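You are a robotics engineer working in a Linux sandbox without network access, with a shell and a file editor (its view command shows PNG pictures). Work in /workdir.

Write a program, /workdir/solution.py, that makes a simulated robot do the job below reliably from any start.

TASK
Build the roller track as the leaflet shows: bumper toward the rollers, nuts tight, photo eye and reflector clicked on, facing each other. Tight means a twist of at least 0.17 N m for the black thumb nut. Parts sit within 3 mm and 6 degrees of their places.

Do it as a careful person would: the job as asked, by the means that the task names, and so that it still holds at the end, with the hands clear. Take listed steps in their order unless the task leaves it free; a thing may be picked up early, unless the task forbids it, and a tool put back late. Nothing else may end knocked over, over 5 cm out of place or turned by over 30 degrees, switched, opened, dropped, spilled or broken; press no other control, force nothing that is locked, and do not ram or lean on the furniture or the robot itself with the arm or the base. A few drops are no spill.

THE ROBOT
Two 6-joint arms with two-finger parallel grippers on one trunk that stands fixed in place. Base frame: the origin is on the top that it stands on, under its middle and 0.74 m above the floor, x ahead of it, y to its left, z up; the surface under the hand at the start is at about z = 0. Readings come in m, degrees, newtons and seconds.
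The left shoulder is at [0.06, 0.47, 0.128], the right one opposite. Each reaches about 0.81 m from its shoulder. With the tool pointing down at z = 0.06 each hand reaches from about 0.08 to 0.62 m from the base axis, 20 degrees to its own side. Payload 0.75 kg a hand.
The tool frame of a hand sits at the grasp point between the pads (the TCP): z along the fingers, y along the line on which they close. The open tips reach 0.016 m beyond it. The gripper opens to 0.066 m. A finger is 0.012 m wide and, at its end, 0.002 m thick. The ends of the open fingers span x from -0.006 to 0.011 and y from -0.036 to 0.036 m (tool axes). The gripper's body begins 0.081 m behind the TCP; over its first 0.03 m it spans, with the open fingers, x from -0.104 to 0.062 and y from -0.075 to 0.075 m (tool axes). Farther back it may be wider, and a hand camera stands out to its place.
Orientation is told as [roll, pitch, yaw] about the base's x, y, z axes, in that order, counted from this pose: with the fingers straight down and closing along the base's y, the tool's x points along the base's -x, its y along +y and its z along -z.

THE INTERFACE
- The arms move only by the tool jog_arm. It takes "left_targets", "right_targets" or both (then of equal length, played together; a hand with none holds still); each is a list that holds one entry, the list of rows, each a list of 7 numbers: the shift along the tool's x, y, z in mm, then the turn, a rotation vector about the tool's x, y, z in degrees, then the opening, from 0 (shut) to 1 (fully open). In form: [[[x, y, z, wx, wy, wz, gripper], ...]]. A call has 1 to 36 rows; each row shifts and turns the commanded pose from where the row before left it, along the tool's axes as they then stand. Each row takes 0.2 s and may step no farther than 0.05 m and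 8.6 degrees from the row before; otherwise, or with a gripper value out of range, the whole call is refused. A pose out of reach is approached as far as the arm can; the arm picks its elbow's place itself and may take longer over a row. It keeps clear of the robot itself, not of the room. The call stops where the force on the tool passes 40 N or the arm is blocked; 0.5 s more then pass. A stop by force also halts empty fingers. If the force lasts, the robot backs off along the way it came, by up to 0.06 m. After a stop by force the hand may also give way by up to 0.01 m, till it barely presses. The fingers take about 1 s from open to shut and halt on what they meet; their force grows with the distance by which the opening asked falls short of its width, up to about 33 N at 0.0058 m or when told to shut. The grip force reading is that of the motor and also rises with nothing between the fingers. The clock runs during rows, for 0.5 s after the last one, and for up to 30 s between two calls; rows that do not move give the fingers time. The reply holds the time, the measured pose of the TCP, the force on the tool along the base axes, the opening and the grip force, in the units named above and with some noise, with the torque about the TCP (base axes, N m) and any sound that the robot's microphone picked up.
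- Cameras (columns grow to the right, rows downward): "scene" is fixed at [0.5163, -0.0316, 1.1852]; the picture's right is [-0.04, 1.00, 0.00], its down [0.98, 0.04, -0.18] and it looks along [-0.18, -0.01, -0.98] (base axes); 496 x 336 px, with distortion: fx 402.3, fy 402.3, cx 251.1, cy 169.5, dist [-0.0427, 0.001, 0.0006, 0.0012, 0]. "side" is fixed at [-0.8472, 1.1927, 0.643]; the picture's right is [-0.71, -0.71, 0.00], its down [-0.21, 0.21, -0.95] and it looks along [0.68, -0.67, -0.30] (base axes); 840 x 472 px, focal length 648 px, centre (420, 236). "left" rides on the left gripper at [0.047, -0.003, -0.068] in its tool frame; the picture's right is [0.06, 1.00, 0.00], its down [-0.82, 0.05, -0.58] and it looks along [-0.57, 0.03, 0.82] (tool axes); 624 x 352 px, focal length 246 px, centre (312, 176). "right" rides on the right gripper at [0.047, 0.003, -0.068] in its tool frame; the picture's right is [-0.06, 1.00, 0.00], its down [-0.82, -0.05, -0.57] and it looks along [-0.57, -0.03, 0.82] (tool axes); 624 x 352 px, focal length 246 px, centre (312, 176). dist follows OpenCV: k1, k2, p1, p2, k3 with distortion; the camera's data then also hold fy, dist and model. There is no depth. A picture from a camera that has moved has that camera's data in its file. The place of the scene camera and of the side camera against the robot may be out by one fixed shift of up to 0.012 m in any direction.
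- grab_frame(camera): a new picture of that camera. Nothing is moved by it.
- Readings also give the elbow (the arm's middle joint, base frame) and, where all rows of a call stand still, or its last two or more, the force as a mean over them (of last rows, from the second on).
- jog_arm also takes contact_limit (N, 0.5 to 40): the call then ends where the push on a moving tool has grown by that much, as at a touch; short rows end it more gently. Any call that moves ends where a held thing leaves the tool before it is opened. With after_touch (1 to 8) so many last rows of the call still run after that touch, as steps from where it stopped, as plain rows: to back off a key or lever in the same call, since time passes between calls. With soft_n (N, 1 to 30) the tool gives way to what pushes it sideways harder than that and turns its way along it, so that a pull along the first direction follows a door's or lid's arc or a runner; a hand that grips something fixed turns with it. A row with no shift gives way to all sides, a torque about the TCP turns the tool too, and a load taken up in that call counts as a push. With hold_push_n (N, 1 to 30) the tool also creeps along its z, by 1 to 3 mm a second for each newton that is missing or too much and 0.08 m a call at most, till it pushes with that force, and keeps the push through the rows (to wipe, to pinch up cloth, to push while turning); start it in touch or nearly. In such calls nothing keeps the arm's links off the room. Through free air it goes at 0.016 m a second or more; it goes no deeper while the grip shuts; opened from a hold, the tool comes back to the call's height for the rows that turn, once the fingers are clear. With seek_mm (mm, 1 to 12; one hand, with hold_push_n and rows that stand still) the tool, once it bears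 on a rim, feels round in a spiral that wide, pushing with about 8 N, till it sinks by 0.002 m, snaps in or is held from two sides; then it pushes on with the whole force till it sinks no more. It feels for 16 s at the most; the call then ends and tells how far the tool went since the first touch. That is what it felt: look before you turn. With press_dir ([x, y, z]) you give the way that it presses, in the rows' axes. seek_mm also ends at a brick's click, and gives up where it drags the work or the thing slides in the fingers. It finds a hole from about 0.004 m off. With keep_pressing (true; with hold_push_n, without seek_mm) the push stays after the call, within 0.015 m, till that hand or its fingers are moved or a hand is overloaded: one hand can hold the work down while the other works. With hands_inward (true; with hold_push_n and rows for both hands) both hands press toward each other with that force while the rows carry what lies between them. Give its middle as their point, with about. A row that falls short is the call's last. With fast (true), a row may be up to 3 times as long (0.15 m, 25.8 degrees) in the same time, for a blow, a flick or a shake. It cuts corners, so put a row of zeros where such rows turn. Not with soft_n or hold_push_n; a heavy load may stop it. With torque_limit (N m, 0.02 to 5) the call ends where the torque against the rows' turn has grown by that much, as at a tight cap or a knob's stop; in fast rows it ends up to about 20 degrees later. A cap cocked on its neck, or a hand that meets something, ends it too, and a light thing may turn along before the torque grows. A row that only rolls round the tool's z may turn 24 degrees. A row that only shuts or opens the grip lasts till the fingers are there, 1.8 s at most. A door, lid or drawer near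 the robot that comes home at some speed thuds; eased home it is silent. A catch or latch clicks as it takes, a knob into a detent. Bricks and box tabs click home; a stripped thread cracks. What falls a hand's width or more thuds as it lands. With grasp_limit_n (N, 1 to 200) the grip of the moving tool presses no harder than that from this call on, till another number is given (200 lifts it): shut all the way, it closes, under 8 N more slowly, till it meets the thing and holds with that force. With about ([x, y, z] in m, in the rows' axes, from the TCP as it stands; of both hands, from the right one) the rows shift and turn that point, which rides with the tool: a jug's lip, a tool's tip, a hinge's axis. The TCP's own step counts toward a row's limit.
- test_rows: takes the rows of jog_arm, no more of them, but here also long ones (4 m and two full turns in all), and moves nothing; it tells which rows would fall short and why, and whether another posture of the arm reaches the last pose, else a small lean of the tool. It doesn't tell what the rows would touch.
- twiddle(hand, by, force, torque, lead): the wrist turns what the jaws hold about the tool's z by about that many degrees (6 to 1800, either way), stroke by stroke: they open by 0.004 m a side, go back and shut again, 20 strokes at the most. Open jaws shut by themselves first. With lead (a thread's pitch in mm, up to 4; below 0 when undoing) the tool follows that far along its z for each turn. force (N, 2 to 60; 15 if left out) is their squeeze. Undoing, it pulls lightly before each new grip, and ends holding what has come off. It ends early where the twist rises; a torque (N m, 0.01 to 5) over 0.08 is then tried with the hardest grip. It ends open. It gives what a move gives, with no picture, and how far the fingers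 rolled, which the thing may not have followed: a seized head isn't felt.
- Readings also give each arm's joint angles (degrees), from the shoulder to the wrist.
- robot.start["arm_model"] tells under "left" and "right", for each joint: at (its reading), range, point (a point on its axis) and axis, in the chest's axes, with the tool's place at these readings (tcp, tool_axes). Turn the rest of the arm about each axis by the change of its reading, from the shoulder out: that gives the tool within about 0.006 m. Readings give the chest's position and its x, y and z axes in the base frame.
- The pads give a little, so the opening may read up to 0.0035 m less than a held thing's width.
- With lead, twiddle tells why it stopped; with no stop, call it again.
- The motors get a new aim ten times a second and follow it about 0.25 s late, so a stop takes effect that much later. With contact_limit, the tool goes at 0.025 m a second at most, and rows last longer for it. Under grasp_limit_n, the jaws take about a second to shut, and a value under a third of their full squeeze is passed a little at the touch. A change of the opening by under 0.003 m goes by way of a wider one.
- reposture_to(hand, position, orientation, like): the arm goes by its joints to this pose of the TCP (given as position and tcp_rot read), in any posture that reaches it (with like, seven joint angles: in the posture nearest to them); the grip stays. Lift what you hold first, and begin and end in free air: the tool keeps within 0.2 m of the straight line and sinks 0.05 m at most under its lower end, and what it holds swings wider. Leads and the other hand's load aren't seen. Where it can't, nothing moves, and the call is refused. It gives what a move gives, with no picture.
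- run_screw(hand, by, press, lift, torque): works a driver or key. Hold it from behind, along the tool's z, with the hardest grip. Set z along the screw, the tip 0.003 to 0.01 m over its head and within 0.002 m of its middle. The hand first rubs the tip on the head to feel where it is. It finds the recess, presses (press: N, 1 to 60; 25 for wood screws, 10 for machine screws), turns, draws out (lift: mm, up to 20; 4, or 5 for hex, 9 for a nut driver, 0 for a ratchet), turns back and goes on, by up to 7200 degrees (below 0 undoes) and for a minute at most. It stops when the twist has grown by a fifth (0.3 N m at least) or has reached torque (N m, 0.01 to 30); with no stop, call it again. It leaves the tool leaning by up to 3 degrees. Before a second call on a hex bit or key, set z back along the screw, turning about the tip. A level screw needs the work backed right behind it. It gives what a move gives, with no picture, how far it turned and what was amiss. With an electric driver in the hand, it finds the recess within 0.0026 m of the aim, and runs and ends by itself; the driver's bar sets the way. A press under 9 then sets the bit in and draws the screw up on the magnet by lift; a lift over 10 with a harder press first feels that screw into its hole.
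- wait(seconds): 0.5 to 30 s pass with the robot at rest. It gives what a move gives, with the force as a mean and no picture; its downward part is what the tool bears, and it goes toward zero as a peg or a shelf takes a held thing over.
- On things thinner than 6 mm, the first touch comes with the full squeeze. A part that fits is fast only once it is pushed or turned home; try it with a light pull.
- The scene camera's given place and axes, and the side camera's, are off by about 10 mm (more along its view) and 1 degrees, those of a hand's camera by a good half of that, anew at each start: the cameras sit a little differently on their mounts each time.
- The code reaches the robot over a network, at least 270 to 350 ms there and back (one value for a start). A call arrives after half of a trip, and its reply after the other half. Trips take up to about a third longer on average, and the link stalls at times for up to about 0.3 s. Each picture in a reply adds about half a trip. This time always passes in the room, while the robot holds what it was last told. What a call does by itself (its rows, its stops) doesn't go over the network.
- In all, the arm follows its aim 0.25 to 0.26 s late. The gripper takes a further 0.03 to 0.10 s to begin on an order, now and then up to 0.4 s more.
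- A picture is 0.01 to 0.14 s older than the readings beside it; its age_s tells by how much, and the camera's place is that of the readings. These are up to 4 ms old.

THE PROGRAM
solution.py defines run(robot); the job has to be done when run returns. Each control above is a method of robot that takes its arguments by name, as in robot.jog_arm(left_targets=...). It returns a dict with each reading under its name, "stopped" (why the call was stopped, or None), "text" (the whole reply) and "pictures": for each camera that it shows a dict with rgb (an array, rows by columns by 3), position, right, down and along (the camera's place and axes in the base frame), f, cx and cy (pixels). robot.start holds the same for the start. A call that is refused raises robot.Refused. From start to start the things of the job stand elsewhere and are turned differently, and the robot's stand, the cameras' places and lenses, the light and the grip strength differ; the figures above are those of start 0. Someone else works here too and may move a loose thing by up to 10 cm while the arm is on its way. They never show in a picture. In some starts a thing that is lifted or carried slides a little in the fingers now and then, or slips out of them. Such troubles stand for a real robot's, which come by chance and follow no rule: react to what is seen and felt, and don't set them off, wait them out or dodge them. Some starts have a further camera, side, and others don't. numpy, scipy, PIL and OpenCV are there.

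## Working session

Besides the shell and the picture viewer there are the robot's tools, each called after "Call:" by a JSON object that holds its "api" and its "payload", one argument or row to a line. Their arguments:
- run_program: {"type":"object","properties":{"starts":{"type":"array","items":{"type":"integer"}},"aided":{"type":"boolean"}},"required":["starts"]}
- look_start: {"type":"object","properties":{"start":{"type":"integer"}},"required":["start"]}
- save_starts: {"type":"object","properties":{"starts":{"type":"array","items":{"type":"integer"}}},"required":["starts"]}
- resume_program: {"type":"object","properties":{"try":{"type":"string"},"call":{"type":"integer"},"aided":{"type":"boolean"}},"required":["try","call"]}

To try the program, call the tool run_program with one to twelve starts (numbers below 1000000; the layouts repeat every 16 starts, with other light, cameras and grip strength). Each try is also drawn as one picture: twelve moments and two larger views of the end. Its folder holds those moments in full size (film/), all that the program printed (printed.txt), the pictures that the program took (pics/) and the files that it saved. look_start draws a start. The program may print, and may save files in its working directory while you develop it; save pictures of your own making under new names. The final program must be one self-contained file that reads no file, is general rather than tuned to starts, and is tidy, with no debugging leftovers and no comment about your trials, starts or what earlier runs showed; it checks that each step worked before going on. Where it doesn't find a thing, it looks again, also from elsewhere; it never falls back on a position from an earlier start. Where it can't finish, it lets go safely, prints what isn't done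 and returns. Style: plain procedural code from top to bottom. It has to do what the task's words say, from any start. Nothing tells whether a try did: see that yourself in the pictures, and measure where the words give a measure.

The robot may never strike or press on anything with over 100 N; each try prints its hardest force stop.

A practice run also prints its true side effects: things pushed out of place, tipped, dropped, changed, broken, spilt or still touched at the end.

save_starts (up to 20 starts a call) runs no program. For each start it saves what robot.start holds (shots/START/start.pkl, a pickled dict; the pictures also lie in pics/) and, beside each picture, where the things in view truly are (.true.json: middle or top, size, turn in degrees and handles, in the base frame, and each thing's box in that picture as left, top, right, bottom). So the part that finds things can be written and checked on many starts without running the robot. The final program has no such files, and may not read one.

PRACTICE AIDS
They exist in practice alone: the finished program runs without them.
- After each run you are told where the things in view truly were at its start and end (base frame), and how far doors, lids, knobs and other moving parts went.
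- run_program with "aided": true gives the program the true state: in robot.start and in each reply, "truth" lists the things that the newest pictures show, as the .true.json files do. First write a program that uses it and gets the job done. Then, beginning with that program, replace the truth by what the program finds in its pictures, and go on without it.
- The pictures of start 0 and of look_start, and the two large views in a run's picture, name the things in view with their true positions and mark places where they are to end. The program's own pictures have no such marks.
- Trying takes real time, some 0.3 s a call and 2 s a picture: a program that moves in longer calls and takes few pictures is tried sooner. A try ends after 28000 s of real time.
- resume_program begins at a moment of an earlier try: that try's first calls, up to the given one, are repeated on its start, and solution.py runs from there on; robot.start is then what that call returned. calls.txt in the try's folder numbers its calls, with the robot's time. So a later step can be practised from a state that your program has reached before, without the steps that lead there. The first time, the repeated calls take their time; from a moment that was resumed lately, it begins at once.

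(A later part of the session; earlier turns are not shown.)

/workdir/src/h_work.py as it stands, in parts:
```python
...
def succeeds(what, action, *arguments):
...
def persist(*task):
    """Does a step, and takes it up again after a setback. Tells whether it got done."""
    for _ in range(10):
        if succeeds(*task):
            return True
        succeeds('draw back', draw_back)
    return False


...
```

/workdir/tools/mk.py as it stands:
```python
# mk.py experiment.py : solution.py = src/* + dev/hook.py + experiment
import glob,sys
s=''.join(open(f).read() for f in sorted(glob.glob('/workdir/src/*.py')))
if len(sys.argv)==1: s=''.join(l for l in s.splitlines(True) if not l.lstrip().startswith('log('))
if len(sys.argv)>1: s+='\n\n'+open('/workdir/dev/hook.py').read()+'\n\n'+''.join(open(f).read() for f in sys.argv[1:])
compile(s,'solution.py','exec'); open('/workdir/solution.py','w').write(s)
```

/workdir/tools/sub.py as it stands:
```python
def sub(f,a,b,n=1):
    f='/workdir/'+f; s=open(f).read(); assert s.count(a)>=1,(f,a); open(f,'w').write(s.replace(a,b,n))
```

View /workdir/v/ends.png

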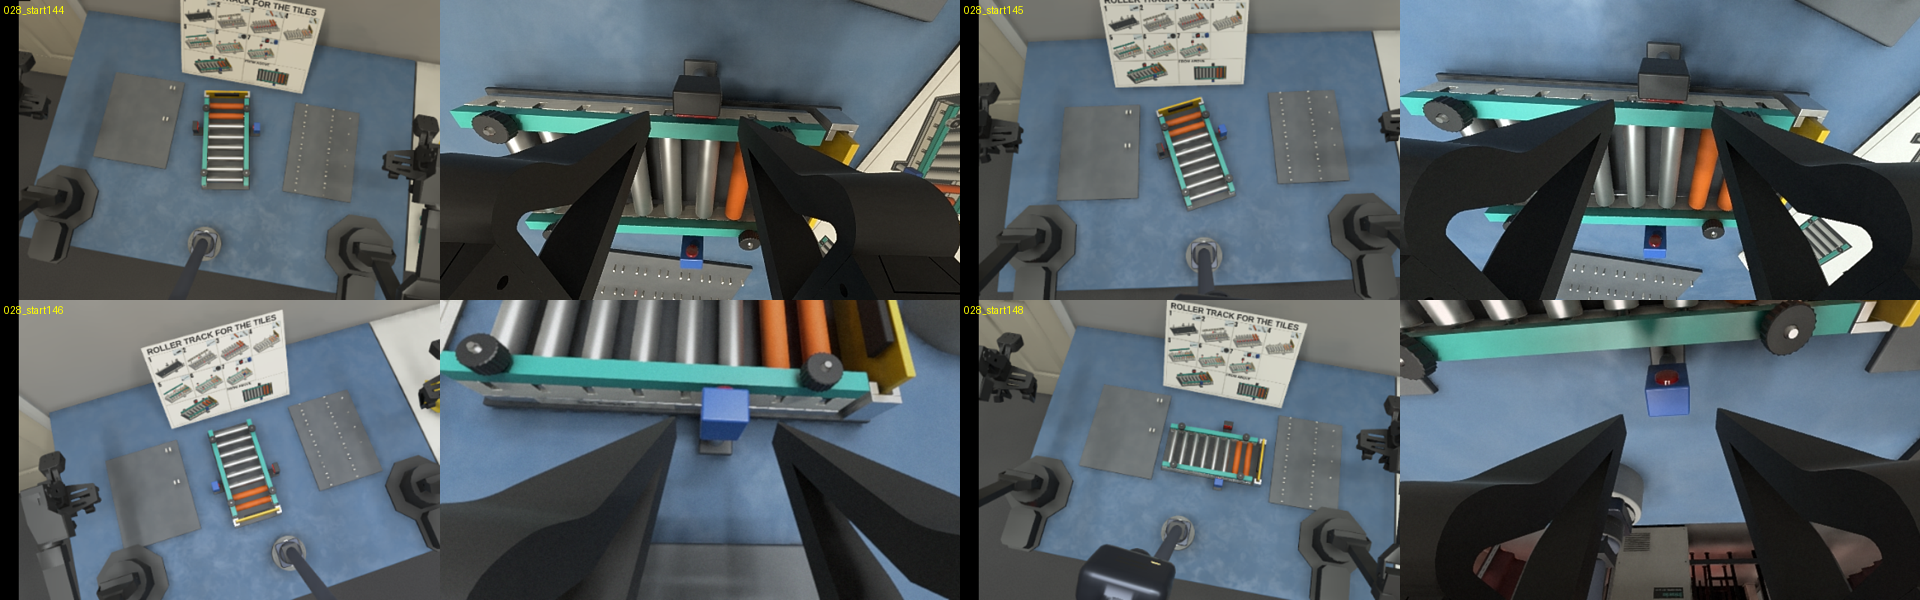

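```bash
cd /workdir; python - <<'E'
exec(open('tools/sub.py').read())
sub('src/h_work.py',"    for _ in range(10):\n        if succeeds(*task):","    for _ in range(15):\n        if succeeds(*task):")
E
python tools/mk.py && python tools/smoke.py | tail -2; diff solution.py solution_027.py; grep -n -i "trial\|earlier run\|start [0-9]\|layout\|debug\|truth\|open(\|log(\|pickle\|TODO" solution.py | head; head -40 solution.py; python -m pyflakes solution.py 2>/dev/null | head
```

```text
219,222d218
< def nut_shape(radius):
<     return join(cylinder(0, 0, radius, 4, 12.8), ring(0, 0, 12.8, 3.2, 1, 0), cylinder(0, 0, 8.7, 0, 4), ring(0, 0, 0, 3.2, -1, 0))
< 
< 
230,231c226
< NUT = nut_shape(11.3)
< NUT_FACE = nut_shape(10.9)   # from straight above, a nut shows by its shiny face, without the dark ribs around it
---
> NUT = join(cylinder(0, 0, 11.3, 4, 12.8), ring(0, 0, 12.8, 3.2, 1, 0), cylinder(0, 0, 8.7, 0, 4), ring(0, 0, 0, 3.2, -1, 0))
1083,1084c1078
<     face_on = thing['kind'] == 'nut' and angle(carry(inv(T), pic['pose'][:3, 3]), Z) < 12
<     fit = finder(pic, NUT_FACE if face_on else KINDS[thing['kind']]['shape'], T, spread, blocking(pic, [t for t in world['things'] if t is not thing]))
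---
>     fit = finder(pic, KINDS[thing['kind']]['shape'], T, spread, blocking(pic, [t for t in world['things'] if t is not thing]))
1114,1115d1107
<     if thing['kind'] == 'nut':   # how large it looks depends on the light, and does not tell how high it lies
<         return observe(thing, pic, (mm, mm, 0.5), 2)
1781c1773
<             observe(near, pic, (3, 3, 0.5 if KINDS[near['kind']]['small'] else 3), 1.5)
---
>             observe(near, pic, 3, 1.5)
2156c2148
<     for _ in range(15):
---
>     for _ in range(10):
1272:    red, green, blue = np.log(cv2.GaussianBlur(pic['rgb'], (0, 0), 0.6).astype(np.float32) + 8).transpose(2, 0, 1)
"""Builds the roller track: strips, rollers, end stop, guide rails, nuts, photo eye and reflector.

Lengths are in mm and poses are 4 x 4 matrices. The readings of the arms are degrees off, so every
grip and every fit is aimed by matching the edges of a model of the part to a hand camera's picture.
"""
import functools
import itertools

import cv2
import numpy as np
from scipy.spatial import ConvexHull
from scipy.spatial.transform import Rotation

cv2.setNumThreads(1)
X, Y, Z = np.eye(3)


# ---------------------------------------------------------------- poses

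def pose(shift=(0, 0, 0), turn=(0, 0, 0)):
    """Pose from a shift and a rotation vector in degrees."""
    T = np.eye(4)
    T[:3, :3] = cv2.Rodrigues(np.radians(np.array(turn, float)))[0]
    T[:3, 3] = shift
    return T


def step(v):
    return pose(v[:3], v[3:])


def unstep(T):
    return np.r_[T[:3, 3], np.degrees(Rotation.from_matrix(T[:3, :3]).as_rotvec())]


def frame(x, z, origin):
    """Pose with the given z axis, and with its x axis as near to x as can be."""
    z = unit(z)
    y = unit(np.cross(z, x))
    T = np.eye(4)
smoke ok
```

```bash
cd /workdir; cp solution.py solution_029.py; cp -r src src_029
```

```text
(no output)
```

Call:
{"api": "run_program", "payload": {
  "starts": [149,150,151,152,153,154,155,156,157,158,159,160]
}}

```text
start 149: the program ran to its end; ended at 2500 s after 1206 calls; force stops 0; side effects: none; picture: runs/029_start149/film.png
truly, at the start (base frame, m): roller track bed middle [0.312, -0.023, 0.033], turned -88.0 degrees; white bearing strip middle [0.351, 0.325, 0.018], turned -3.0 degrees; teal guide rail middle [0.357, 0.483, 0.011], turned 147.0 degrees; white bearing strip middle [0.349, 0.28, 0.018], turned -3.0 degrees; teal guide rail middle [0.104, 0.238, 0.006], turned -96.0 degrees; steel roller middle [0.15, 0.007, 0.01], turned 1.0 degrees; steel roller middle [0.257, -0.294, 0.018], turned 0.0 degrees; steel roller middle [0.382, -0.497, 0.01], turned -64.0 degrees; steel roller middle [0.114, -0.32, 0.01], turned -137.0 degrees; steel roller middle [0.409, -0.294, 0.018], turned 0.0 degrees; steel roller middle [0.487, 0.065, 0.01], turned -169.0 degrees; orange brake roller middle [0.65, -0.432, 0.01], turned -13.0 degrees; orange brake roller middle [0.447, -0.294, 0.018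], turned 0.0 degrees; yellow end stop middle [0.411, 0.226, 0.034], turned -93.0 degrees; black thumb nut middle [0.311, -0.227, 0.015], turned -53.0 degrees; black thumb nut middle [0.22, -0.443, 0.011], turned -8.0 degrees
truly, at the end (base frame, m): roller track bed middle [0.312, -0.023, 0.033], turned -88.0 degrees; white bearing strip middle [0.377, -0.009, 0.028], turned -88.0 degrees; teal guide rail middle [0.377, -0.009, 0.044], turned 91.0 degrees; white bearing strip middle [0.246, -0.011, 0.028], turned -88.0 degrees; teal guide rail middle [0.246, -0.012, 0.044], turned 91.0 degrees; steel roller middle [0.308, 0.113, 0.03], turned -89.0 degrees; steel roller middle [0.309, 0.078, 0.03], turned -89.0 degrees; steel roller middle [0.312, 0.007, 0.03], turned -89.0 degrees; steel roller middle [0.312, -0.027, 0.03], turned -89.0 degrees; steel roller middle [0.309, 0.043, 0.03], turned 91.0 degrees; steel roller middle [0.313, -0.062, 0.03], turned -89.0 degrees; orange brake roller middle [0.314, -0.132, 0.03], turned 91.0 degrees; orange brake roller middle [0.314, -0.097, 0.03], turned 91.0 degrees; yellow end stop middle [0.315, -0.169, 0.036], turned -88.0 degrees; black thumb nut middle [0.379, -0.113, 0.056], turned -77.0 degrees; black thumb nut middle [0.243, 0.093, 0.056], turned -33.0 degrees
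fit the strip: the strip is not where it was
fit the strip: the other hand did not get the strip
fit the strip: the other hand did not get the strip
fit the strip: the strip has to be looked at and taken anew
fit the rail: the rail does not go in
fit the rail: the rail does not go in
fit the rail: the rail has to be looked at and taken anew
fit the rail: the rail does not go in
fit the rail: the rail does not go in
fit the rail: the rail has to be looked at and taken anew
fit the rail: the left hand does not come to its place
fit the nut: the bed had to be found anew
The roller track is built.

start 150: the program ran to its end; ended at 2001 s after 917 calls; force stops 0; side effects: none; picture: runs/029_start150/film.png
truly, at the start (base frame, m): roller track bed middle [0.338, 0.04, 0.033], turned 5.0 degrees; white bearing strip middle [0.352, 0.313, 0.018], turned 0.0 degrees; teal guide rail middle [0.352, 0.403, 0.014], turned 0.0 degrees; white bearing strip middle [0.402, 0.271, 0.018], turned 1.0 degrees; teal guide rail middle [0.352, 0.358, 0.014], turned 0.0 degrees; steel roller middle [0.066, -0.235, 0.01], turned -11.0 degrees; steel roller middle [0.26, -0.278, 0.018], turned 1.0 degrees; steel roller middle [0.25, -0.497, 0.01], turned -92.0 degrees; steel roller middle [0.147, -0.243, 0.01], turned 18.0 degrees; steel roller middle [0.412, -0.276, 0.018], turned 1.0 degrees; steel roller middle [0.488, -0.276, 0.018], turned 1.0 degrees; orange brake roller middle [0.298, -0.278, 0.018], turned 1.0 degrees; orange brake roller middle [0.45, -0.276, 0.018], turned 1.0 degrees; yellow end stop middle [0.418, 0.218, 0.034], turned -90.0 degrees; black thumb nut middle [0.372, -0.475, 0.007], turned 65.0 degrees; black thumb nut middle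 [0.494, -0.371, 0.015], turned 79.0 degrees
truly, at the end (base frame, m): roller track bed middle [0.338, 0.04, 0.033], turned 5.0 degrees; white bearing strip middle [0.33, -0.026, 0.028], turned -175.0 degrees; teal guide rail middle [0.318, 0.104, 0.044], turned 5.0 degrees; white bearing strip middle [0.318, 0.104, 0.028], turned -175.0 degrees; teal guide rail middle [0.33, -0.026, 0.044], turned -175.0 degrees; steel roller middle [0.238, 0.03, 0.03], turned -175.0 degrees; steel roller middle [0.342, 0.04, 0.03], turned -175.0 degrees; steel roller middle [0.202, 0.028, 0.03], turned -175.0 degrees; steel roller middle [0.272, 0.033, 0.03], turned -175.0 degrees; steel roller middle [0.377, 0.044, 0.03], turned -175.0 degrees; steel roller middle [0.306, 0.037, 0.03], turned -175.0 degrees; orange brake roller middle [0.446, 0.049, 0.03], turned -175.0 degrees; orange brake roller middle [0.411, 0.046, 0.03], turned -175.0 degrees; yellow end stop middle [0.483, 0.053, 0.036], turned 5.0 degrees; black thumb nut middle [0.435, -0.016, 0.056], turned 169.0 degrees; black thumb nut middle [0.226, -0.035, 0.056], turned -148.0 degrees
fit the steel roller: the steel roller slipped out of the fingers
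fit the rail: the rail slipped out of the fingers
The roller track is built.

start 151: the program ran to its end; ended at 1875 s after 875 calls; force stops 0; side effects: none; picture: runs/029_start151/film.png
truly, at the start (base frame, m): roller track bed middle [0.256, 0.045, 0.033], turned -87.0 degrees; white bearing strip middle [0.306, 0.387, 0.018], turned 4.0 degrees; teal guide rail middle [0.347, 0.545, 0.011], turned -159.0 degrees; white bearing strip middle [0.308, 0.35, 0.018], turned 1.0 degrees; teal guide rail middle [0.305, 0.44, 0.014], turned 1.0 degrees; steel roller middle [0.135, -0.318, 0.016], turned 101.0 degrees; steel roller middle [0.249, -0.451, 0.01], turned 178.0 degrees; steel roller middle [0.21, -0.212, 0.019], turned -169.0 degrees; steel roller middle [0.321, -0.244, 0.018], turned 0.0 degrees; steel roller middle [0.414, -0.455, 0.01], turned -90.0 degrees; steel roller middle [0.435, -0.244, 0.018], turned 0.0 degrees; orange brake roller middle [-0.01, -0.19, 0.01], turned 39.0 degrees; orange brake roller middle [0.397, -0.244, 0.018], turned 0.0 degrees; yellow end stop middle [0.375, 0.302, 0.034], turned -89.0 degrees; black thumb nut middle [0.092, -0.102, 0.007], turned 40.0 degrees; black thumb nut middle [0.267, -0.32, 0.015], turned -34.0 degrees
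truly, at the end (base frame, m): roller track bed middle [0.255, 0.045, 0.033], turned -87.0 degrees; white bearing strip middle [0.189, 0.056, 0.028], turned -87.0 degrees; teal guide rail middle [0.189, 0.055, 0.044], turned 93.0 degrees; white bearing strip middle [0.32, 0.062, 0.028], turned -87.0 degrees; teal guide rail middle [0.319, 0.063, 0.044], turned -87.0 degrees; steel roller middle [0.252, 0.112, 0.03], turned -87.0 degrees; steel roller middle [0.252, 0.077, 0.03], turned 93.0 degrees; steel roller middle [0.255, 0.042, 0.03], turned 93.0 degrees; steel roller middle [0.249, 0.182, 0.03], turned 93.0 degrees; steel roller middle [0.258, 0.007, 0.03], turned -87.0 degrees; steel roller middle [0.25, 0.146, 0.03], turned 93.0 degrees; orange brake roller middle [0.26, -0.064, 0.03], turned -87.0 degrees; orange brake roller middle [0.258, -0.029, 0.03], turned -87.0 degrees; yellow end stop middle [0.262, -0.1, 0.036], turned -87.0 degrees; black thumb nut middle [0.324, -0.043, 0.056], turned 92.0 degrees; black thumb nut middle [0.185, 0.161, 0.056], turned 165.0 degrees
fit the steel roller: the fingers missed the steel roller
The roller track is built.

start 152: the program ran to its end; ended at 1980 s after 903 calls; force stops 0; side effects: none; picture: runs/029_start152/film.png
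truly, at the start (base frame, m): roller track bed middle [0.297, -0.017, 0.033], turned -88.0 degrees; white bearing strip middle [0.349, 0.307, 0.018], turned 1.0 degrees; teal guide rail middle [0.314, 0.478, 0.006], turned -168.0 degrees; white bearing strip middle [0.35, 0.262, 0.018], turned 1.0 degrees; teal guide rail middle [0.302, 0.371, 0.014], turned -8.0 degrees; steel roller middle [0.296, -0.511, 0.01], turned -5.0 degrees; steel roller middle [0.064, -0.26, 0.01], turned 152.0 degrees; steel roller middle [0.333, -0.294, 0.018], turned 0.0 degrees; steel roller middle [0.371, -0.294, 0.018], turned 0.0 degrees; steel roller middle [0.406, -0.522, 0.01], turned 113.0 degrees; steel roller middle [0.639, -0.39, 0.01], turned -87.0 degrees; orange brake roller middle [0.138, -0.215, 0.01], turned -180.0 degrees; orange brake roller middle [0.447, -0.294, 0.018], turned 0.0 degrees; yellow end stop middle [0.417, 0.214, 0.034], turned -89.0 degrees; black thumb nut middle [0.256, -0.349, 0.015], turned -53.0 degrees; black thumb nut middle [0.481, -0.132, 0.007], turned -21.0 degrees
truly, at the end (base frame, m): roller track bed middle [0.296, -0.017, 0.033], turned -89.0 degrees; white bearing strip middle [0.361, -0.002, 0.028], turned -88.0 degrees; teal guide rail middle [0.231, -0.006, 0.044], turned 92.0 degrees; white bearing strip middle [0.231, -0.006, 0.028], turned -88.0 degrees; teal guide rail middle [0.361, -0.002, 0.044], turned -88.0 degrees; steel roller middle [0.295, 0.048, 0.03], turned -88.0 degrees; steel roller middle [0.297, -0.021, 0.03], turned 92.0 degrees; steel roller middle [0.295, 0.084, 0.03], turned -88.0 degrees; steel roller middle [0.292, 0.118, 0.03], turned 92.0 degrees; steel roller middle [0.296, 0.013, 0.03],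 turned 92.0 degrees; steel roller middle [0.297, -0.057, 0.03], turned -88.0 degrees; orange brake roller middle [0.3, -0.127, 0.03], turned 92.0 degrees; orange brake roller middle [0.299, -0.091, 0.03], turned -88.0 degrees; yellow end stop middle [0.301, -0.162, 0.036], turned -89.0 degrees; black thumb nut middle [0.228, 0.1, 0.056], turned 14.0 degrees; black thumb nut middle [0.364, -0.107, 0.056], turned 36.0 degrees
The roller track is built.

start 153: the program ran to its end; ended at 1932 s after 908 calls; force stops 0; side effects: none; picture: runs/029_start153/film.png
truly, at the start (base frame, m): roller track bed middle [0.303, -0.006, 0.033], turned -91.0 degrees; white bearing strip middle [0.352, 0.313, 0.018], turned 0.0 degrees; teal guide rail middle [0.352, 0.403, 0.014], turned 0.0 degrees; white bearing strip middle [0.412, 0.498, 0.01], turned 6.0 degrees; teal guide rail middle [0.352, 0.358, 0.014], turned 0.0 degrees; steel roller middle [0.096, -0.187, 0.01], turned 40.0 degrees; steel roller middle [0.25, -0.462, 0.015], turned -166.0 degrees; steel roller middle [0.386, -0.479, 0.01], turned -78.0 degrees; steel roller middle [0.371, -0.294, 0.018], turned 0.0 degrees; steel roller middle [0.409, -0.294, 0.018], turned 0.0 degrees; steel roller middle [0.485, -0.294, 0.018], turned 0.0 degrees; orange brake roller middle [0.295, -0.294, 0.018], turned 0.0 degrees; orange brake roller middle [0.438, -0.41, 0.018], turned 87.0 degrees; yellow end stop middle [0.418, 0.218, 0.034], turned -90.0 degrees; black thumb nut middle [0.245, -0.323, 0.015], turned -102.0 degrees; black thumb nut middle [0.622, -0.332, 0.007], turned -167.0 degrees
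truly, at the end (base frame, m): roller track bed middle [0.302, -0.006, 0.033], turned -91.0 degrees; white bearing strip middle [0.368, 0.007, 0.028], turned 89.0 degrees; teal guide rail middle [0.238, 0.01, 0.044], turned -92.0 degrees; white bearing strip middle [0.238, 0.01, 0.028], turned 89.0 degrees; teal guide rail middle [0.368, 0.007, 0.044], turned 88.0 degrees; steel roller middle [0.305, 0.131, 0.03], turned 89.0 degrees; steel roller middle [0.305, 0.096, 0.03], turned 89.0 degrees; steel roller middle [0.301, -0.043, 0.03], turned -91.0 degrees; steel roller middle [0.303, 0.026, 0.03], turned -91.0 degrees; steel roller middle [0.302, -0.009, 0.03], turned -91.0 degrees; steel roller middle [0.304, 0.062, 0.03], turned 89.0 degrees; orange brake roller middle [0.301, -0.079, 0.03], turned -91.0 degrees; orange brake roller middle [0.299, -0.114, 0.03], turned 89.0 degrees; yellow end stop middle [0.299, -0.151, 0.036], turned -91.0 degrees; black thumb nut middle [0.235, -0.096, 0.056], turned -126.0 degrees; black thumb nut middle [0.24, 0.114, 0.056], turned -150.0 degrees
fit the strip: the strip slipped out of the fingers
The roller track is built.

start 154: the program ran to its end; ended at 1988 s after 958 calls; force stops 0; side effects: none; picture: runs/029_start154/film.png
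truly, at the start (base frame, m): roller track bed middle [0.312, -0.061, 0.033], turned -92.0 degrees; white bearing strip middle [0.432, 0.275, 0.018], turned 171.0 degrees; teal guide rail middle [0.358, 0.445, 0.006], turned -25.0 degrees; white bearing strip middle [0.352, 0.218, 0.018], turned 0.0 degrees; teal guide rail middle [0.17, 0.087, 0.006], turned 90.0 degrees; steel roller middle [0.219, -0.344, 0.018], turned 0.0 degrees; steel roller middle [0.616, -0.493, 0.01], turned -95.0 degrees; steel roller middle [0.101, -0.3, 0.01], turned 175.0 degrees; steel roller middle [0.371, -0.344, 0.018], turned 0.0 degrees; steel roller middle [0.409, -0.344, 0.018], turned 0.0 degrees; steel roller middle [0.485, -0.344, 0.018], turned 0.0 degrees; orange brake roller middle [0.295, -0.344, 0.018], turned 0.0 degrees; orange brake roller middle [0.447, -0.344, 0.018], turned 0.0 degrees; yellow end stop middle [0.418, 0.168, 0.034], turned -90.0 degrees; black thumb nut middle [0.616, -0.298, 0.007], turned -20.0 degrees; black thumb nut middle [0.294, -0.513, 0.007], turned -101.0 degrees
truly, at the end (base frame, m): roller track bed middle [0.311, -0.06, 0.033], turned -92.0 degrees; white bearing strip middle [0.377, -0.048, 0.028], turned -92.0 degrees; teal guide rail middle [0.247, -0.045, 0.044], turned -92.0 degrees; white bearing strip middle [0.247, -0.044, 0.028], turned -92.0 degrees; teal guide rail middle [0.377, -0.049, 0.044], turned 88.0 degrees; steel roller middle [0.313, 0.006, 0.03], turned -92.0 degrees; steel roller middle [0.312, -0.099, 0.03], turned -92.0 degrees; steel roller middle [0.312, -0.064, 0.03], turned -92.0 degrees; steel roller middle [0.316, 0.077, 0.03], turned 88.0 degrees; steel roller middle [0.313, -0.028, 0.03],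 turned -92.0 degrees; steel roller middle [0.316, 0.042, 0.03], turned 88.0 degrees; orange brake roller middle [0.31, -0.133, 0.03], turned 89.0 degrees; orange brake roller middle [0.309, -0.168, 0.03], turned 88.0 degrees; yellow end stop middle [0.306, -0.205, 0.036], turned -92.0 degrees; black thumb nut middle [0.379, 0.056, 0.056], turned -7.0 degrees; black thumb nut middle [0.374, -0.154, 0.056], turned 0.0 degrees
fit the steel roller: the steel roller slipped out of the fingers
fit the orange roller: the orange roller slipped out of the fingers
The roller track is built.

start 155: the program ran to its end; ended at 1980 s after 891 calls; force stops 0; side effects: none; picture: runs/029_start155/film.png
truly, at the start (base frame, m): roller track bed middle [0.317, -0.03, 0.033], turned -90.0 degrees; white bearing strip middle [0.352, 0.313, 0.018], turned 0.0 degrees; teal guide rail middle [0.352, 0.403, 0.014], turned 0.0 degrees; white bearing strip middle [0.352, 0.268, 0.018], turned 0.0 degrees; teal guide rail middle [0.3, 0.505, 0.006], turned 158.0 degrees; steel roller middle [0.218, -0.392, 0.018], turned -1.0 degrees; steel roller middle [0.133, -0.164, 0.01], turned -168.0 degrees; steel roller middle [0.333, -0.294, 0.018], turned 0.0 degrees; steel roller middle [0.371, -0.294, 0.018], turned 0.0 degrees; steel roller middle [0.536, -0.205, 0.01], turned -173.0 degrees; steel roller middle [0.491, -0.463, 0.015], turned 172.0 degrees; orange brake roller middle [0.295, -0.294, 0.018], turned 0.0 degrees; orange brake roller middle [0.447, -0.294, 0.018], turned 0.0 degrees; yellow end stop middle [0.418, 0.218, 0.034], turned -90.0 degrees; black thumb nut middle [0.334, -0.46, 0.007], turned 145.0 degrees; black thumb nut middle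 [0.563, -0.276, 0.007], turned -126.0 degrees
truly, at the end (base frame, m): roller track bed middle [0.317, -0.03, 0.033], turned -90.0 degrees; white bearing strip middle [0.382, -0.015, 0.028], turned 91.0 degrees; teal guide rail middle [0.252, -0.016, 0.044], turned -90.0 degrees; white bearing strip middle [0.251, -0.016, 0.028], turned -89.0 degrees; teal guide rail middle [0.382, -0.016, 0.044], turned -90.0 degrees; steel roller middle [0.317, 0.002, 0.03], turned -89.0 degrees; steel roller middle [0.317, -0.033, 0.03], turned 91.0 degrees; steel roller middle [0.315, 0.037, 0.03], turned -89.0 degrees; steel roller middle [0.316, 0.072, 0.03], turned 91.0 degrees; steel roller middle [0.318, -0.068, 0.03], turned 91.0 degrees; steel roller middle [0.315, 0.107, 0.03], turned -90.0 degrees; orange brake roller middle [0.318, -0.138, 0.03], turned -89.0 degrees; orange brake roller middle [0.318, -0.104, 0.03], turned -90.0 degrees; yellow end stop middle [0.318, -0.176, 0.036], turned -90.0 degrees; black thumb nut middle [0.382, -0.121, 0.056], turned 106.0 degrees; black thumb nut middle [0.251, 0.088, 0.056], turned -103.0 degrees
The roller track is built.

start 156: the program ran to its end; ended at 2236 s after 1096 calls; force stops 0; side effects: none; picture: runs/029_start156/film.png
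truly, at the start (base frame, m): roller track bed middle [0.23, -0.063, 0.033], turned 4.0 degrees; white bearing strip middle [0.304, 0.314, 0.018], turned 5.0 degrees; teal guide rail middle [0.297, 0.403, 0.014], turned 5.0 degrees; white bearing strip middle [0.308, 0.269, 0.018], turned 5.0 degrees; teal guide rail middle [0.301, 0.359, 0.014], turned 5.0 degrees; steel roller middle [0.175, -0.3, 0.015], turned 129.0 degrees; steel roller middle [0.103, -0.232, 0.01], turned 98.0 degrees; steel roller middle [0.333, -0.294, 0.018], turned 0.0 degrees; steel roller middle [0.371, -0.294, 0.018], turned 0.0 degrees; steel roller middle [0.281, -0.518, 0.01], turned 63.0 degrees; steel roller middle [0.643, -0.363, 0.01], turned 144.0 degrees; orange brake roller middle [0.295, -0.294, 0.018], turned 0.0 degrees; orange brake roller middle [0.447, -0.294, 0.018], turned 0.0 degrees; yellow end stop middle [0.378, 0.224, 0.034], turned -85.0 degrees; black thumb nut middle [0.234, -0.398, 0.015], turned -142.0 degrees; black thumb nut middle [0.39, -0.541, 0.007], turned -127.0 degrees
truly, at the end (base frame, m): roller track bed middle [0.23, -0.062, 0.033], turned 3.0 degrees; white bearing strip middle [0.22, -0.128, 0.028], turned 3.0 degrees; teal guide rail middle [0.22, -0.128, 0.044], turned -177.0 degrees; white bearing strip middle [0.214, 0.002, 0.028], turned -177.0 degrees; teal guide rail middle [0.214, 0.003, 0.044], turned 3.0 degrees; steel roller middle [0.235, -0.061, 0.03], turned -177.0 degrees; steel roller middle [0.27, -0.059, 0.03], turned 3.0 degrees; steel roller middle [0.13, -0.067, 0.03], turned -177.0 degrees; steel roller middle [0.165, -0.066, 0.03], turned -177.0 degrees; steel roller middle [0.199, -0.063, 0.03], turned -177.0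 degrees; steel roller middle [0.095, -0.069, 0.03], turned -177.0 degrees; orange brake roller middle [0.304, -0.057, 0.03], turned -177.0 degrees; orange brake roller middle [0.34, -0.056, 0.03], turned -177.0 degrees; yellow end stop middle [0.375, -0.055, 0.036], turned 3.0 degrees; black thumb nut middle [0.108, -0.003, 0.056], turned -151.0 degrees; black thumb nut middle [0.325, -0.122, 0.056], turned -85.0 degrees
fit the steel roller: the steel roller slipped out of the fingers
fit the steel roller: the fingers missed the steel roller
fit the photo eye: the photo eye is not where it was
The roller track is built.

start 157: the program ran to its end; ended at 1941 s after 877 calls; force stops 0; side effects: none; picture: runs/029_start157/film.png
truly, at the start (base frame, m): roller track bed middle [0.314, -0.009, 0.033], turned -90.0 degrees; white bearing strip middle [0.352, 0.313, 0.018], turned 0.0 degrees; teal guide rail middle [0.381, 0.497, 0.006], turned -13.0 degrees; white bearing strip middle [0.352, 0.268, 0.018], turned 0.0 degrees; teal guide rail middle [0.352, 0.358, 0.014], turned 0.0 degrees; steel roller middle [0.116, -0.314, 0.01], turned -149.0 degrees; steel roller middle [0.082, -0.187, 0.01], turned 106.0 degrees; steel roller middle [0.333, -0.294, 0.018], turned 0.0 degrees; steel roller middle [0.371, -0.294, 0.018], turned 0.0 degrees; steel roller middle [0.409, -0.294, 0.018], turned 0.0 degrees; steel roller middle [0.408, -0.517, 0.01], turned 122.0 degrees; orange brake roller middle [0.472, -0.058, 0.01], turned 172.0 degrees; orange brake roller middle [0.447, -0.294, 0.018], turned 0.0 degrees; yellow end stop middle [0.418, 0.218, 0.034], turned -90.0 degrees; black thumb nut middle [0.239, -0.416, 0.015],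 turned 25.0 degrees; black thumb nut middle [0.258, -0.304, 0.015], turned -70.0 degrees
truly, at the end (base frame, m): roller track bed middle [0.314, -0.009, 0.033], turned -90.0 degrees; white bearing strip middle [0.379, 0.005, 0.028], turned 90.0 degrees; teal guide rail middle [0.249, 0.004, 0.044], turned -90.0 degrees; white bearing strip middle [0.249, 0.005, 0.028], turned -90.0 degrees; teal guide rail middle [0.378, 0.005, 0.044], turned 90.0 degrees; steel roller middle [0.313, -0.047, 0.03], turned -90.0 degrees; steel roller middle [0.314, 0.093, 0.03], turned 90.0 degrees; steel roller middle [0.315, 0.128, 0.03], turned 90.0 degrees; steel roller middle [0.314, 0.023, 0.03], turned -90.0 degrees; steel roller middle [0.313, -0.012, 0.03], turned -90.0 degrees; steel roller middle [0.314, 0.058, 0.03], turned 90.0 degrees; orange brake roller middle [0.313, -0.117, 0.03], turned 90.0 degrees; orange brake roller middle [0.314, -0.082, 0.03], turned -90.0 degrees; yellow end stop middle [0.314, -0.154, 0.036], turned -90.0 degrees; black thumb nut middle [0.249, 0.11, 0.056], turned -73.0 degrees; black thumb nut middle [0.249, -0.1, 0.056], turned -19.0 degrees
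fit the steel roller: the steel roller is not where it was
The roller track is built.

start 158: the program ran to its end; ended at 1869 s after 927 calls; force stops 0; side effects: none; picture: runs/029_start158/film.png
truly, at the start (base frame, m): roller track bed middle [0.315, 0.034, 0.033], turned -90.0 degrees; white bearing strip middle [0.345, 0.365, 0.018], turned 1.0 degrees; teal guide rail middle [0.363, 0.531, 0.011], turned 34.0 degrees; white bearing strip middle [0.346, 0.32, 0.018], turned 1.0 degrees; teal guide rail middle [0.344, 0.41, 0.014], turned 1.0 degrees; steel roller middle [0.219, -0.244, 0.018], turned 0.0 degrees; steel roller middle [0.089, -0.28, 0.01], turned 127.0 degrees; steel roller middle [0.081, -0.111, 0.01], turned 125.0 degrees; steel roller middle [0.647, -0.301, 0.01], turned 58.0 degrees; steel roller middle [0.409, -0.244, 0.018], turned 0.0 degrees; steel roller middle [0.477, -0.005, 0.01], turned -169.0 degrees; orange brake roller middle [0.295, -0.244, 0.018], turned 0.0 degrees; orange brake roller middle [0.465, -0.461, 0.01], turned -104.0 degrees; yellow end stop middle [0.413, 0.271, 0.034], turned -89.0 degrees; black thumb nut middle [0.344, -0.376, 0.015], turned 88.0 degrees; black thumb nut middle [0.276, -0.461, 0.007], turned -91.0 degrees
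truly, at the end (base frame, m): roller track bed middle [0.315, 0.034, 0.033], turned -90.0 degrees; white bearing strip middle [0.379, 0.048, 0.028], turned -90.0 degrees; teal guide rail middle [0.25, 0.047, 0.044], turned -90.0 degrees; white bearing strip middle [0.25, 0.047, 0.028], turned -90.0 degrees; teal guide rail middle [0.38, 0.047, 0.044], turned -90.0 degrees; steel roller middle [0.314, 0.065, 0.03], turned -90.0 degrees; steel roller middle [0.315, 0.1, 0.03], turned -90.0 degrees; steel roller middle [0.315, 0.17, 0.03], turned 90.0 degrees; steel roller middle [0.313, -0.005, 0.03], turned 90.0 degrees; steel roller middle [0.316, 0.134, 0.03], turned 90.0 degrees; steel roller middle [0.315, 0.03, 0.03], turned -90.0 degrees; orange brake roller middle [0.313, -0.076, 0.03], turned 90.0 degrees; orange brake roller middle [0.314, -0.04, 0.03], turned 90.0 degrees; yellow end stop middle [0.316, -0.111, 0.036], turned -90.0 degrees; black thumb nut middle [0.25, -0.057, 0.056], turned 0.0 degrees; black thumb nut middle [0.38, -0.057, 0.056], turned 124.0 degrees
The roller track is built.

start 159: the program ran to its end; ended at 2025 s after 940 calls; force stops 0; side effects: none; picture: runs/029_start159/film.png
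truly, at the start (base frame, m): roller track bed middle [0.268, -0.013, 0.033], turned -101.0 degrees; white bearing strip middle [0.43, 0.467, 0.007], turned 9.0 degrees; teal guide rail middle [0.352, 0.403, 0.014], turned 0.0 degrees; white bearing strip middle [0.352, 0.268, 0.018], turned 0.0 degrees; teal guide rail middle [0.232, 0.348, 0.014], turned -178.0 degrees; steel roller middle [0.187, -0.227, 0.016], turned -98.0 degrees; steel roller middle [0.263, -0.471, 0.01], turned 76.0 degrees; steel roller middle [0.333, -0.294, 0.018], turned 0.0 degrees; steel roller middle [0.371, -0.294, 0.018], turned 0.0 degrees; steel roller middle [0.409, -0.294, 0.018], turned 0.0 degrees; steel roller middle [0.485, -0.294, 0.018], turned 0.0 degrees; orange brake roller middle [0.295, -0.294, 0.018], turned 0.0 degrees; orange brake roller middle [0.654, -0.303, 0.01], turned 31.0 degrees; yellow end stop middle [0.418, 0.218, 0.034], turned -90.0 degrees; black thumb nut middle [0.046, -0.273, 0.007], turned 98.0 degrees; black thumb nut middle [0.238, -0.362, 0.015], turned 26.0 degrees
truly, at the end (base frame, m): roller track bed middle [0.268, -0.014, 0.033], turned -101.0 degrees; white bearing strip middle [0.206, 0.012, 0.028], turned -101.0 degrees; teal guide rail middle [0.334, -0.013, 0.044], turned 79.0 degrees; white bearing strip middle [0.333, -0.012, 0.028], turned 79.0 degrees; teal guide rail middle [0.207, 0.012, 0.044], turned 79.0 degrees; steel roller middle [0.28, 0.052, 0.03], turned 79.0 degrees; steel roller middle [0.26, -0.051, 0.03], turned -101.0 degrees; steel roller middle [0.266, -0.017, 0.03], turned -101.0 degrees; steel roller middle [0.273, 0.017, 0.03], turned -101.0 degrees; steel roller middle [0.292, 0.121, 0.03], turned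 -101.0 degrees; steel roller middle [0.287, 0.086, 0.03], turned 79.0 degrees; orange brake roller middle [0.254, -0.086, 0.03], turned -101.0 degrees; orange brake roller middle [0.246, -0.121, 0.03], turned -101.0 degrees; yellow end stop middle [0.24, -0.156, 0.036], turned -101.0 degrees; black thumb nut middle [0.353, 0.091, 0.056], turned -114.0 degrees; black thumb nut middle [0.226, 0.115, 0.056], turned 137.0 degrees
The roller track is built.

start 160: the program ran to its end; ended at 2014 s after 946 calls; force stops 0; side effects: none; picture: runs/029_start160/film.png
truly, at the start (base frame, m): roller track bed middle [0.335, -0.007, 0.033], turned 9.0 degrees; white bearing strip middle [0.426, 0.314, 0.018], turned 178.0 degrees; teal guide rail middle [0.36, 0.393, 0.014], turned 0.0 degrees; white bearing strip middle [0.458, 0.251, 0.018], turned 0.0 degrees; teal guide rail middle [0.36, 0.348, 0.014], turned 0.0 degrees; steel roller middle [0.275, -0.299, 0.018], turned -110.0 degrees; steel roller middle [0.201, -0.189, 0.01], turned 85.0 degrees; steel roller middle [0.573, -0.467, 0.01], turned 151.0 degrees; steel roller middle [0.371, -0.294, 0.018], turned 0.0 degrees; steel roller middle [0.56, -0.332, 0.01], turned -57.0 degrees; steel roller middle [0.446, -0.519, 0.01], turned -173.0 degrees; orange brake roller middle [0.074, -0.285, 0.01], turned 172.0 degrees; orange brake roller middle [0.411, -0.171, 0.014], turned 178.0 degrees; yellow end stop middle [0.426, 0.208, 0.034], turned -90.0 degrees; black thumb nut middle [0.207, -0.469, 0.007], turned 162.0 degrees; black thumb nut middle [0.321, -0.222, 0.015], turned -150.0 degrees
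truly, at the end (base frame, m): roller track bed middle [0.335, -0.008, 0.033], turned 10.0 degrees; white bearing strip middle [0.334, -0.075, 0.028], turned 10.0 degrees; teal guide rail middle [0.333, -0.074, 0.044], turned 10.0 degrees; white bearing strip middle [0.311, 0.054, 0.028], turned -170.0 degrees; teal guide rail middle [0.31, 0.054, 0.044], turned 10.0 degrees; steel roller middle [0.374, -0.003, 0.03], turned 10.0 degrees; steel roller middle [0.339, -0.009, 0.03], turned -170.0 degrees; steel roller middle [0.27, -0.02, 0.03], turned 10.0 degrees; steel roller middle [0.236, -0.026, 0.03], turned -170.0 degrees; steel roller middle [0.202, -0.032, 0.03], turned -170.0 degrees; steel roller middle [0.305, -0.014, 0.03], turned 10.0 degrees; orange brake roller middle [0.409, 0.004, 0.03], turned 10.0 degrees; orange brake roller middle [0.444, 0.009, 0.03], turned 10.0 degrees; yellow end stop middle [0.478, 0.017, 0.036], turned 10.0 degrees; black thumb nut middle [0.414, 0.072, 0.056], turned -11.0 degrees; black thumb nut middle [0.229, -0.092, 0.056], turned -42.0 degrees
fit the nut: stopped in row 14 (left hand): the arm was blocked (hand on something outside); the commanded pose is now the measured one
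fit the reflector: the reflector does not go home
The roller track is built.
```

```bash
cd /workdir; cmp solution.py solution_029.py && echo same; cat tools/ends.py; python tools/ends.py 029; ls runs/029_start160; ls runs/029_start160/film; tail -5 runs/029_start160/calls.txt | cut -c1-300; grep -c -i snap runs/029_start*/calls.txt
```

```text
same
# ends.py RUN -> v/ends.png : of each try the last two hand pictures that show the eye / reflector, and the end view
import sys, glob, os, re
from PIL import Image, ImageDraw
run = sys.argv[1]
dirs = sorted(glob.glob(f'/workdir/runs/{run}_start*'), key=lambda d: int(d.split('start')[-1]))
if len(sys.argv) > 2:
    dirs = [d for d in dirs if d.split('start')[-1] in sys.argv[2:]]
tiles = []
for d in dirs:
    film = Image.open(d + '/film.png').convert('RGB')
    f = sorted(glob.glob(d + '/film/*.png'))
    last = Image.open(f[-1]).convert('RGB')
    pics = sorted(glob.glob(d + '/pics/*.png'), key=lambda p: int(os.path.basename(p).split('_')[0]))
    hand = [p for p in pics if 'left' in p or 'right' in p]
    t = Image.new('RGB', (960, 300))
    t.paste(last.resize((int(last.width * 300 / last.height), 300)), (0, 0))
    t.paste(Image.open(hand[-1]).convert('RGB').resize((532, 300)), (440, 0))
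    ImageDraw.Draw(t).text((4, 4), os.path.basename(d), fill=(255, 255, 0))
    tiles.append(t)
S = Image.new('RGB', (1920, 300 * ((len(tiles) + 1) // 2)))
for i, t in enumerate(tiles):
    S.paste(t, (960 * (i % 2), 300 * (i // 2)))
S.save('/workdir/v/ends.png')
calls.txt
film
film.png
pics
printed.txt
solution.py
00_0s.png
01_55s.png
02_139s.png
03_258s.png
04_386s.png
05_627s.png
06_739s.png
07_997s.png
08_1225s.png
09_1442s.png
10_1902s.png
11_2014s.png
942 2002.6 s jog_arm
943 2004.7 s jog_arm
944 2009.4 s jog_arm
945 2009.7 s grab_frame
946 2014.2 s jog_arm
runs/029_start149/calls.txt:0
runs/029_start150/calls.txt:0
runs/029_start151/calls.txt:0
runs/029_start152/calls.txt:0
runs/029_start153/calls.txt:0
runs/029_start154/calls.txt:0
runs/029_start155/calls.txt:0
runs/029_start156/calls.txt:0
runs/029_start157/calls.txt:0
runs/029_start158/calls.txt:0
runs/029_start159/calls.txt:0
runs/029_start160/calls.txt:0
```

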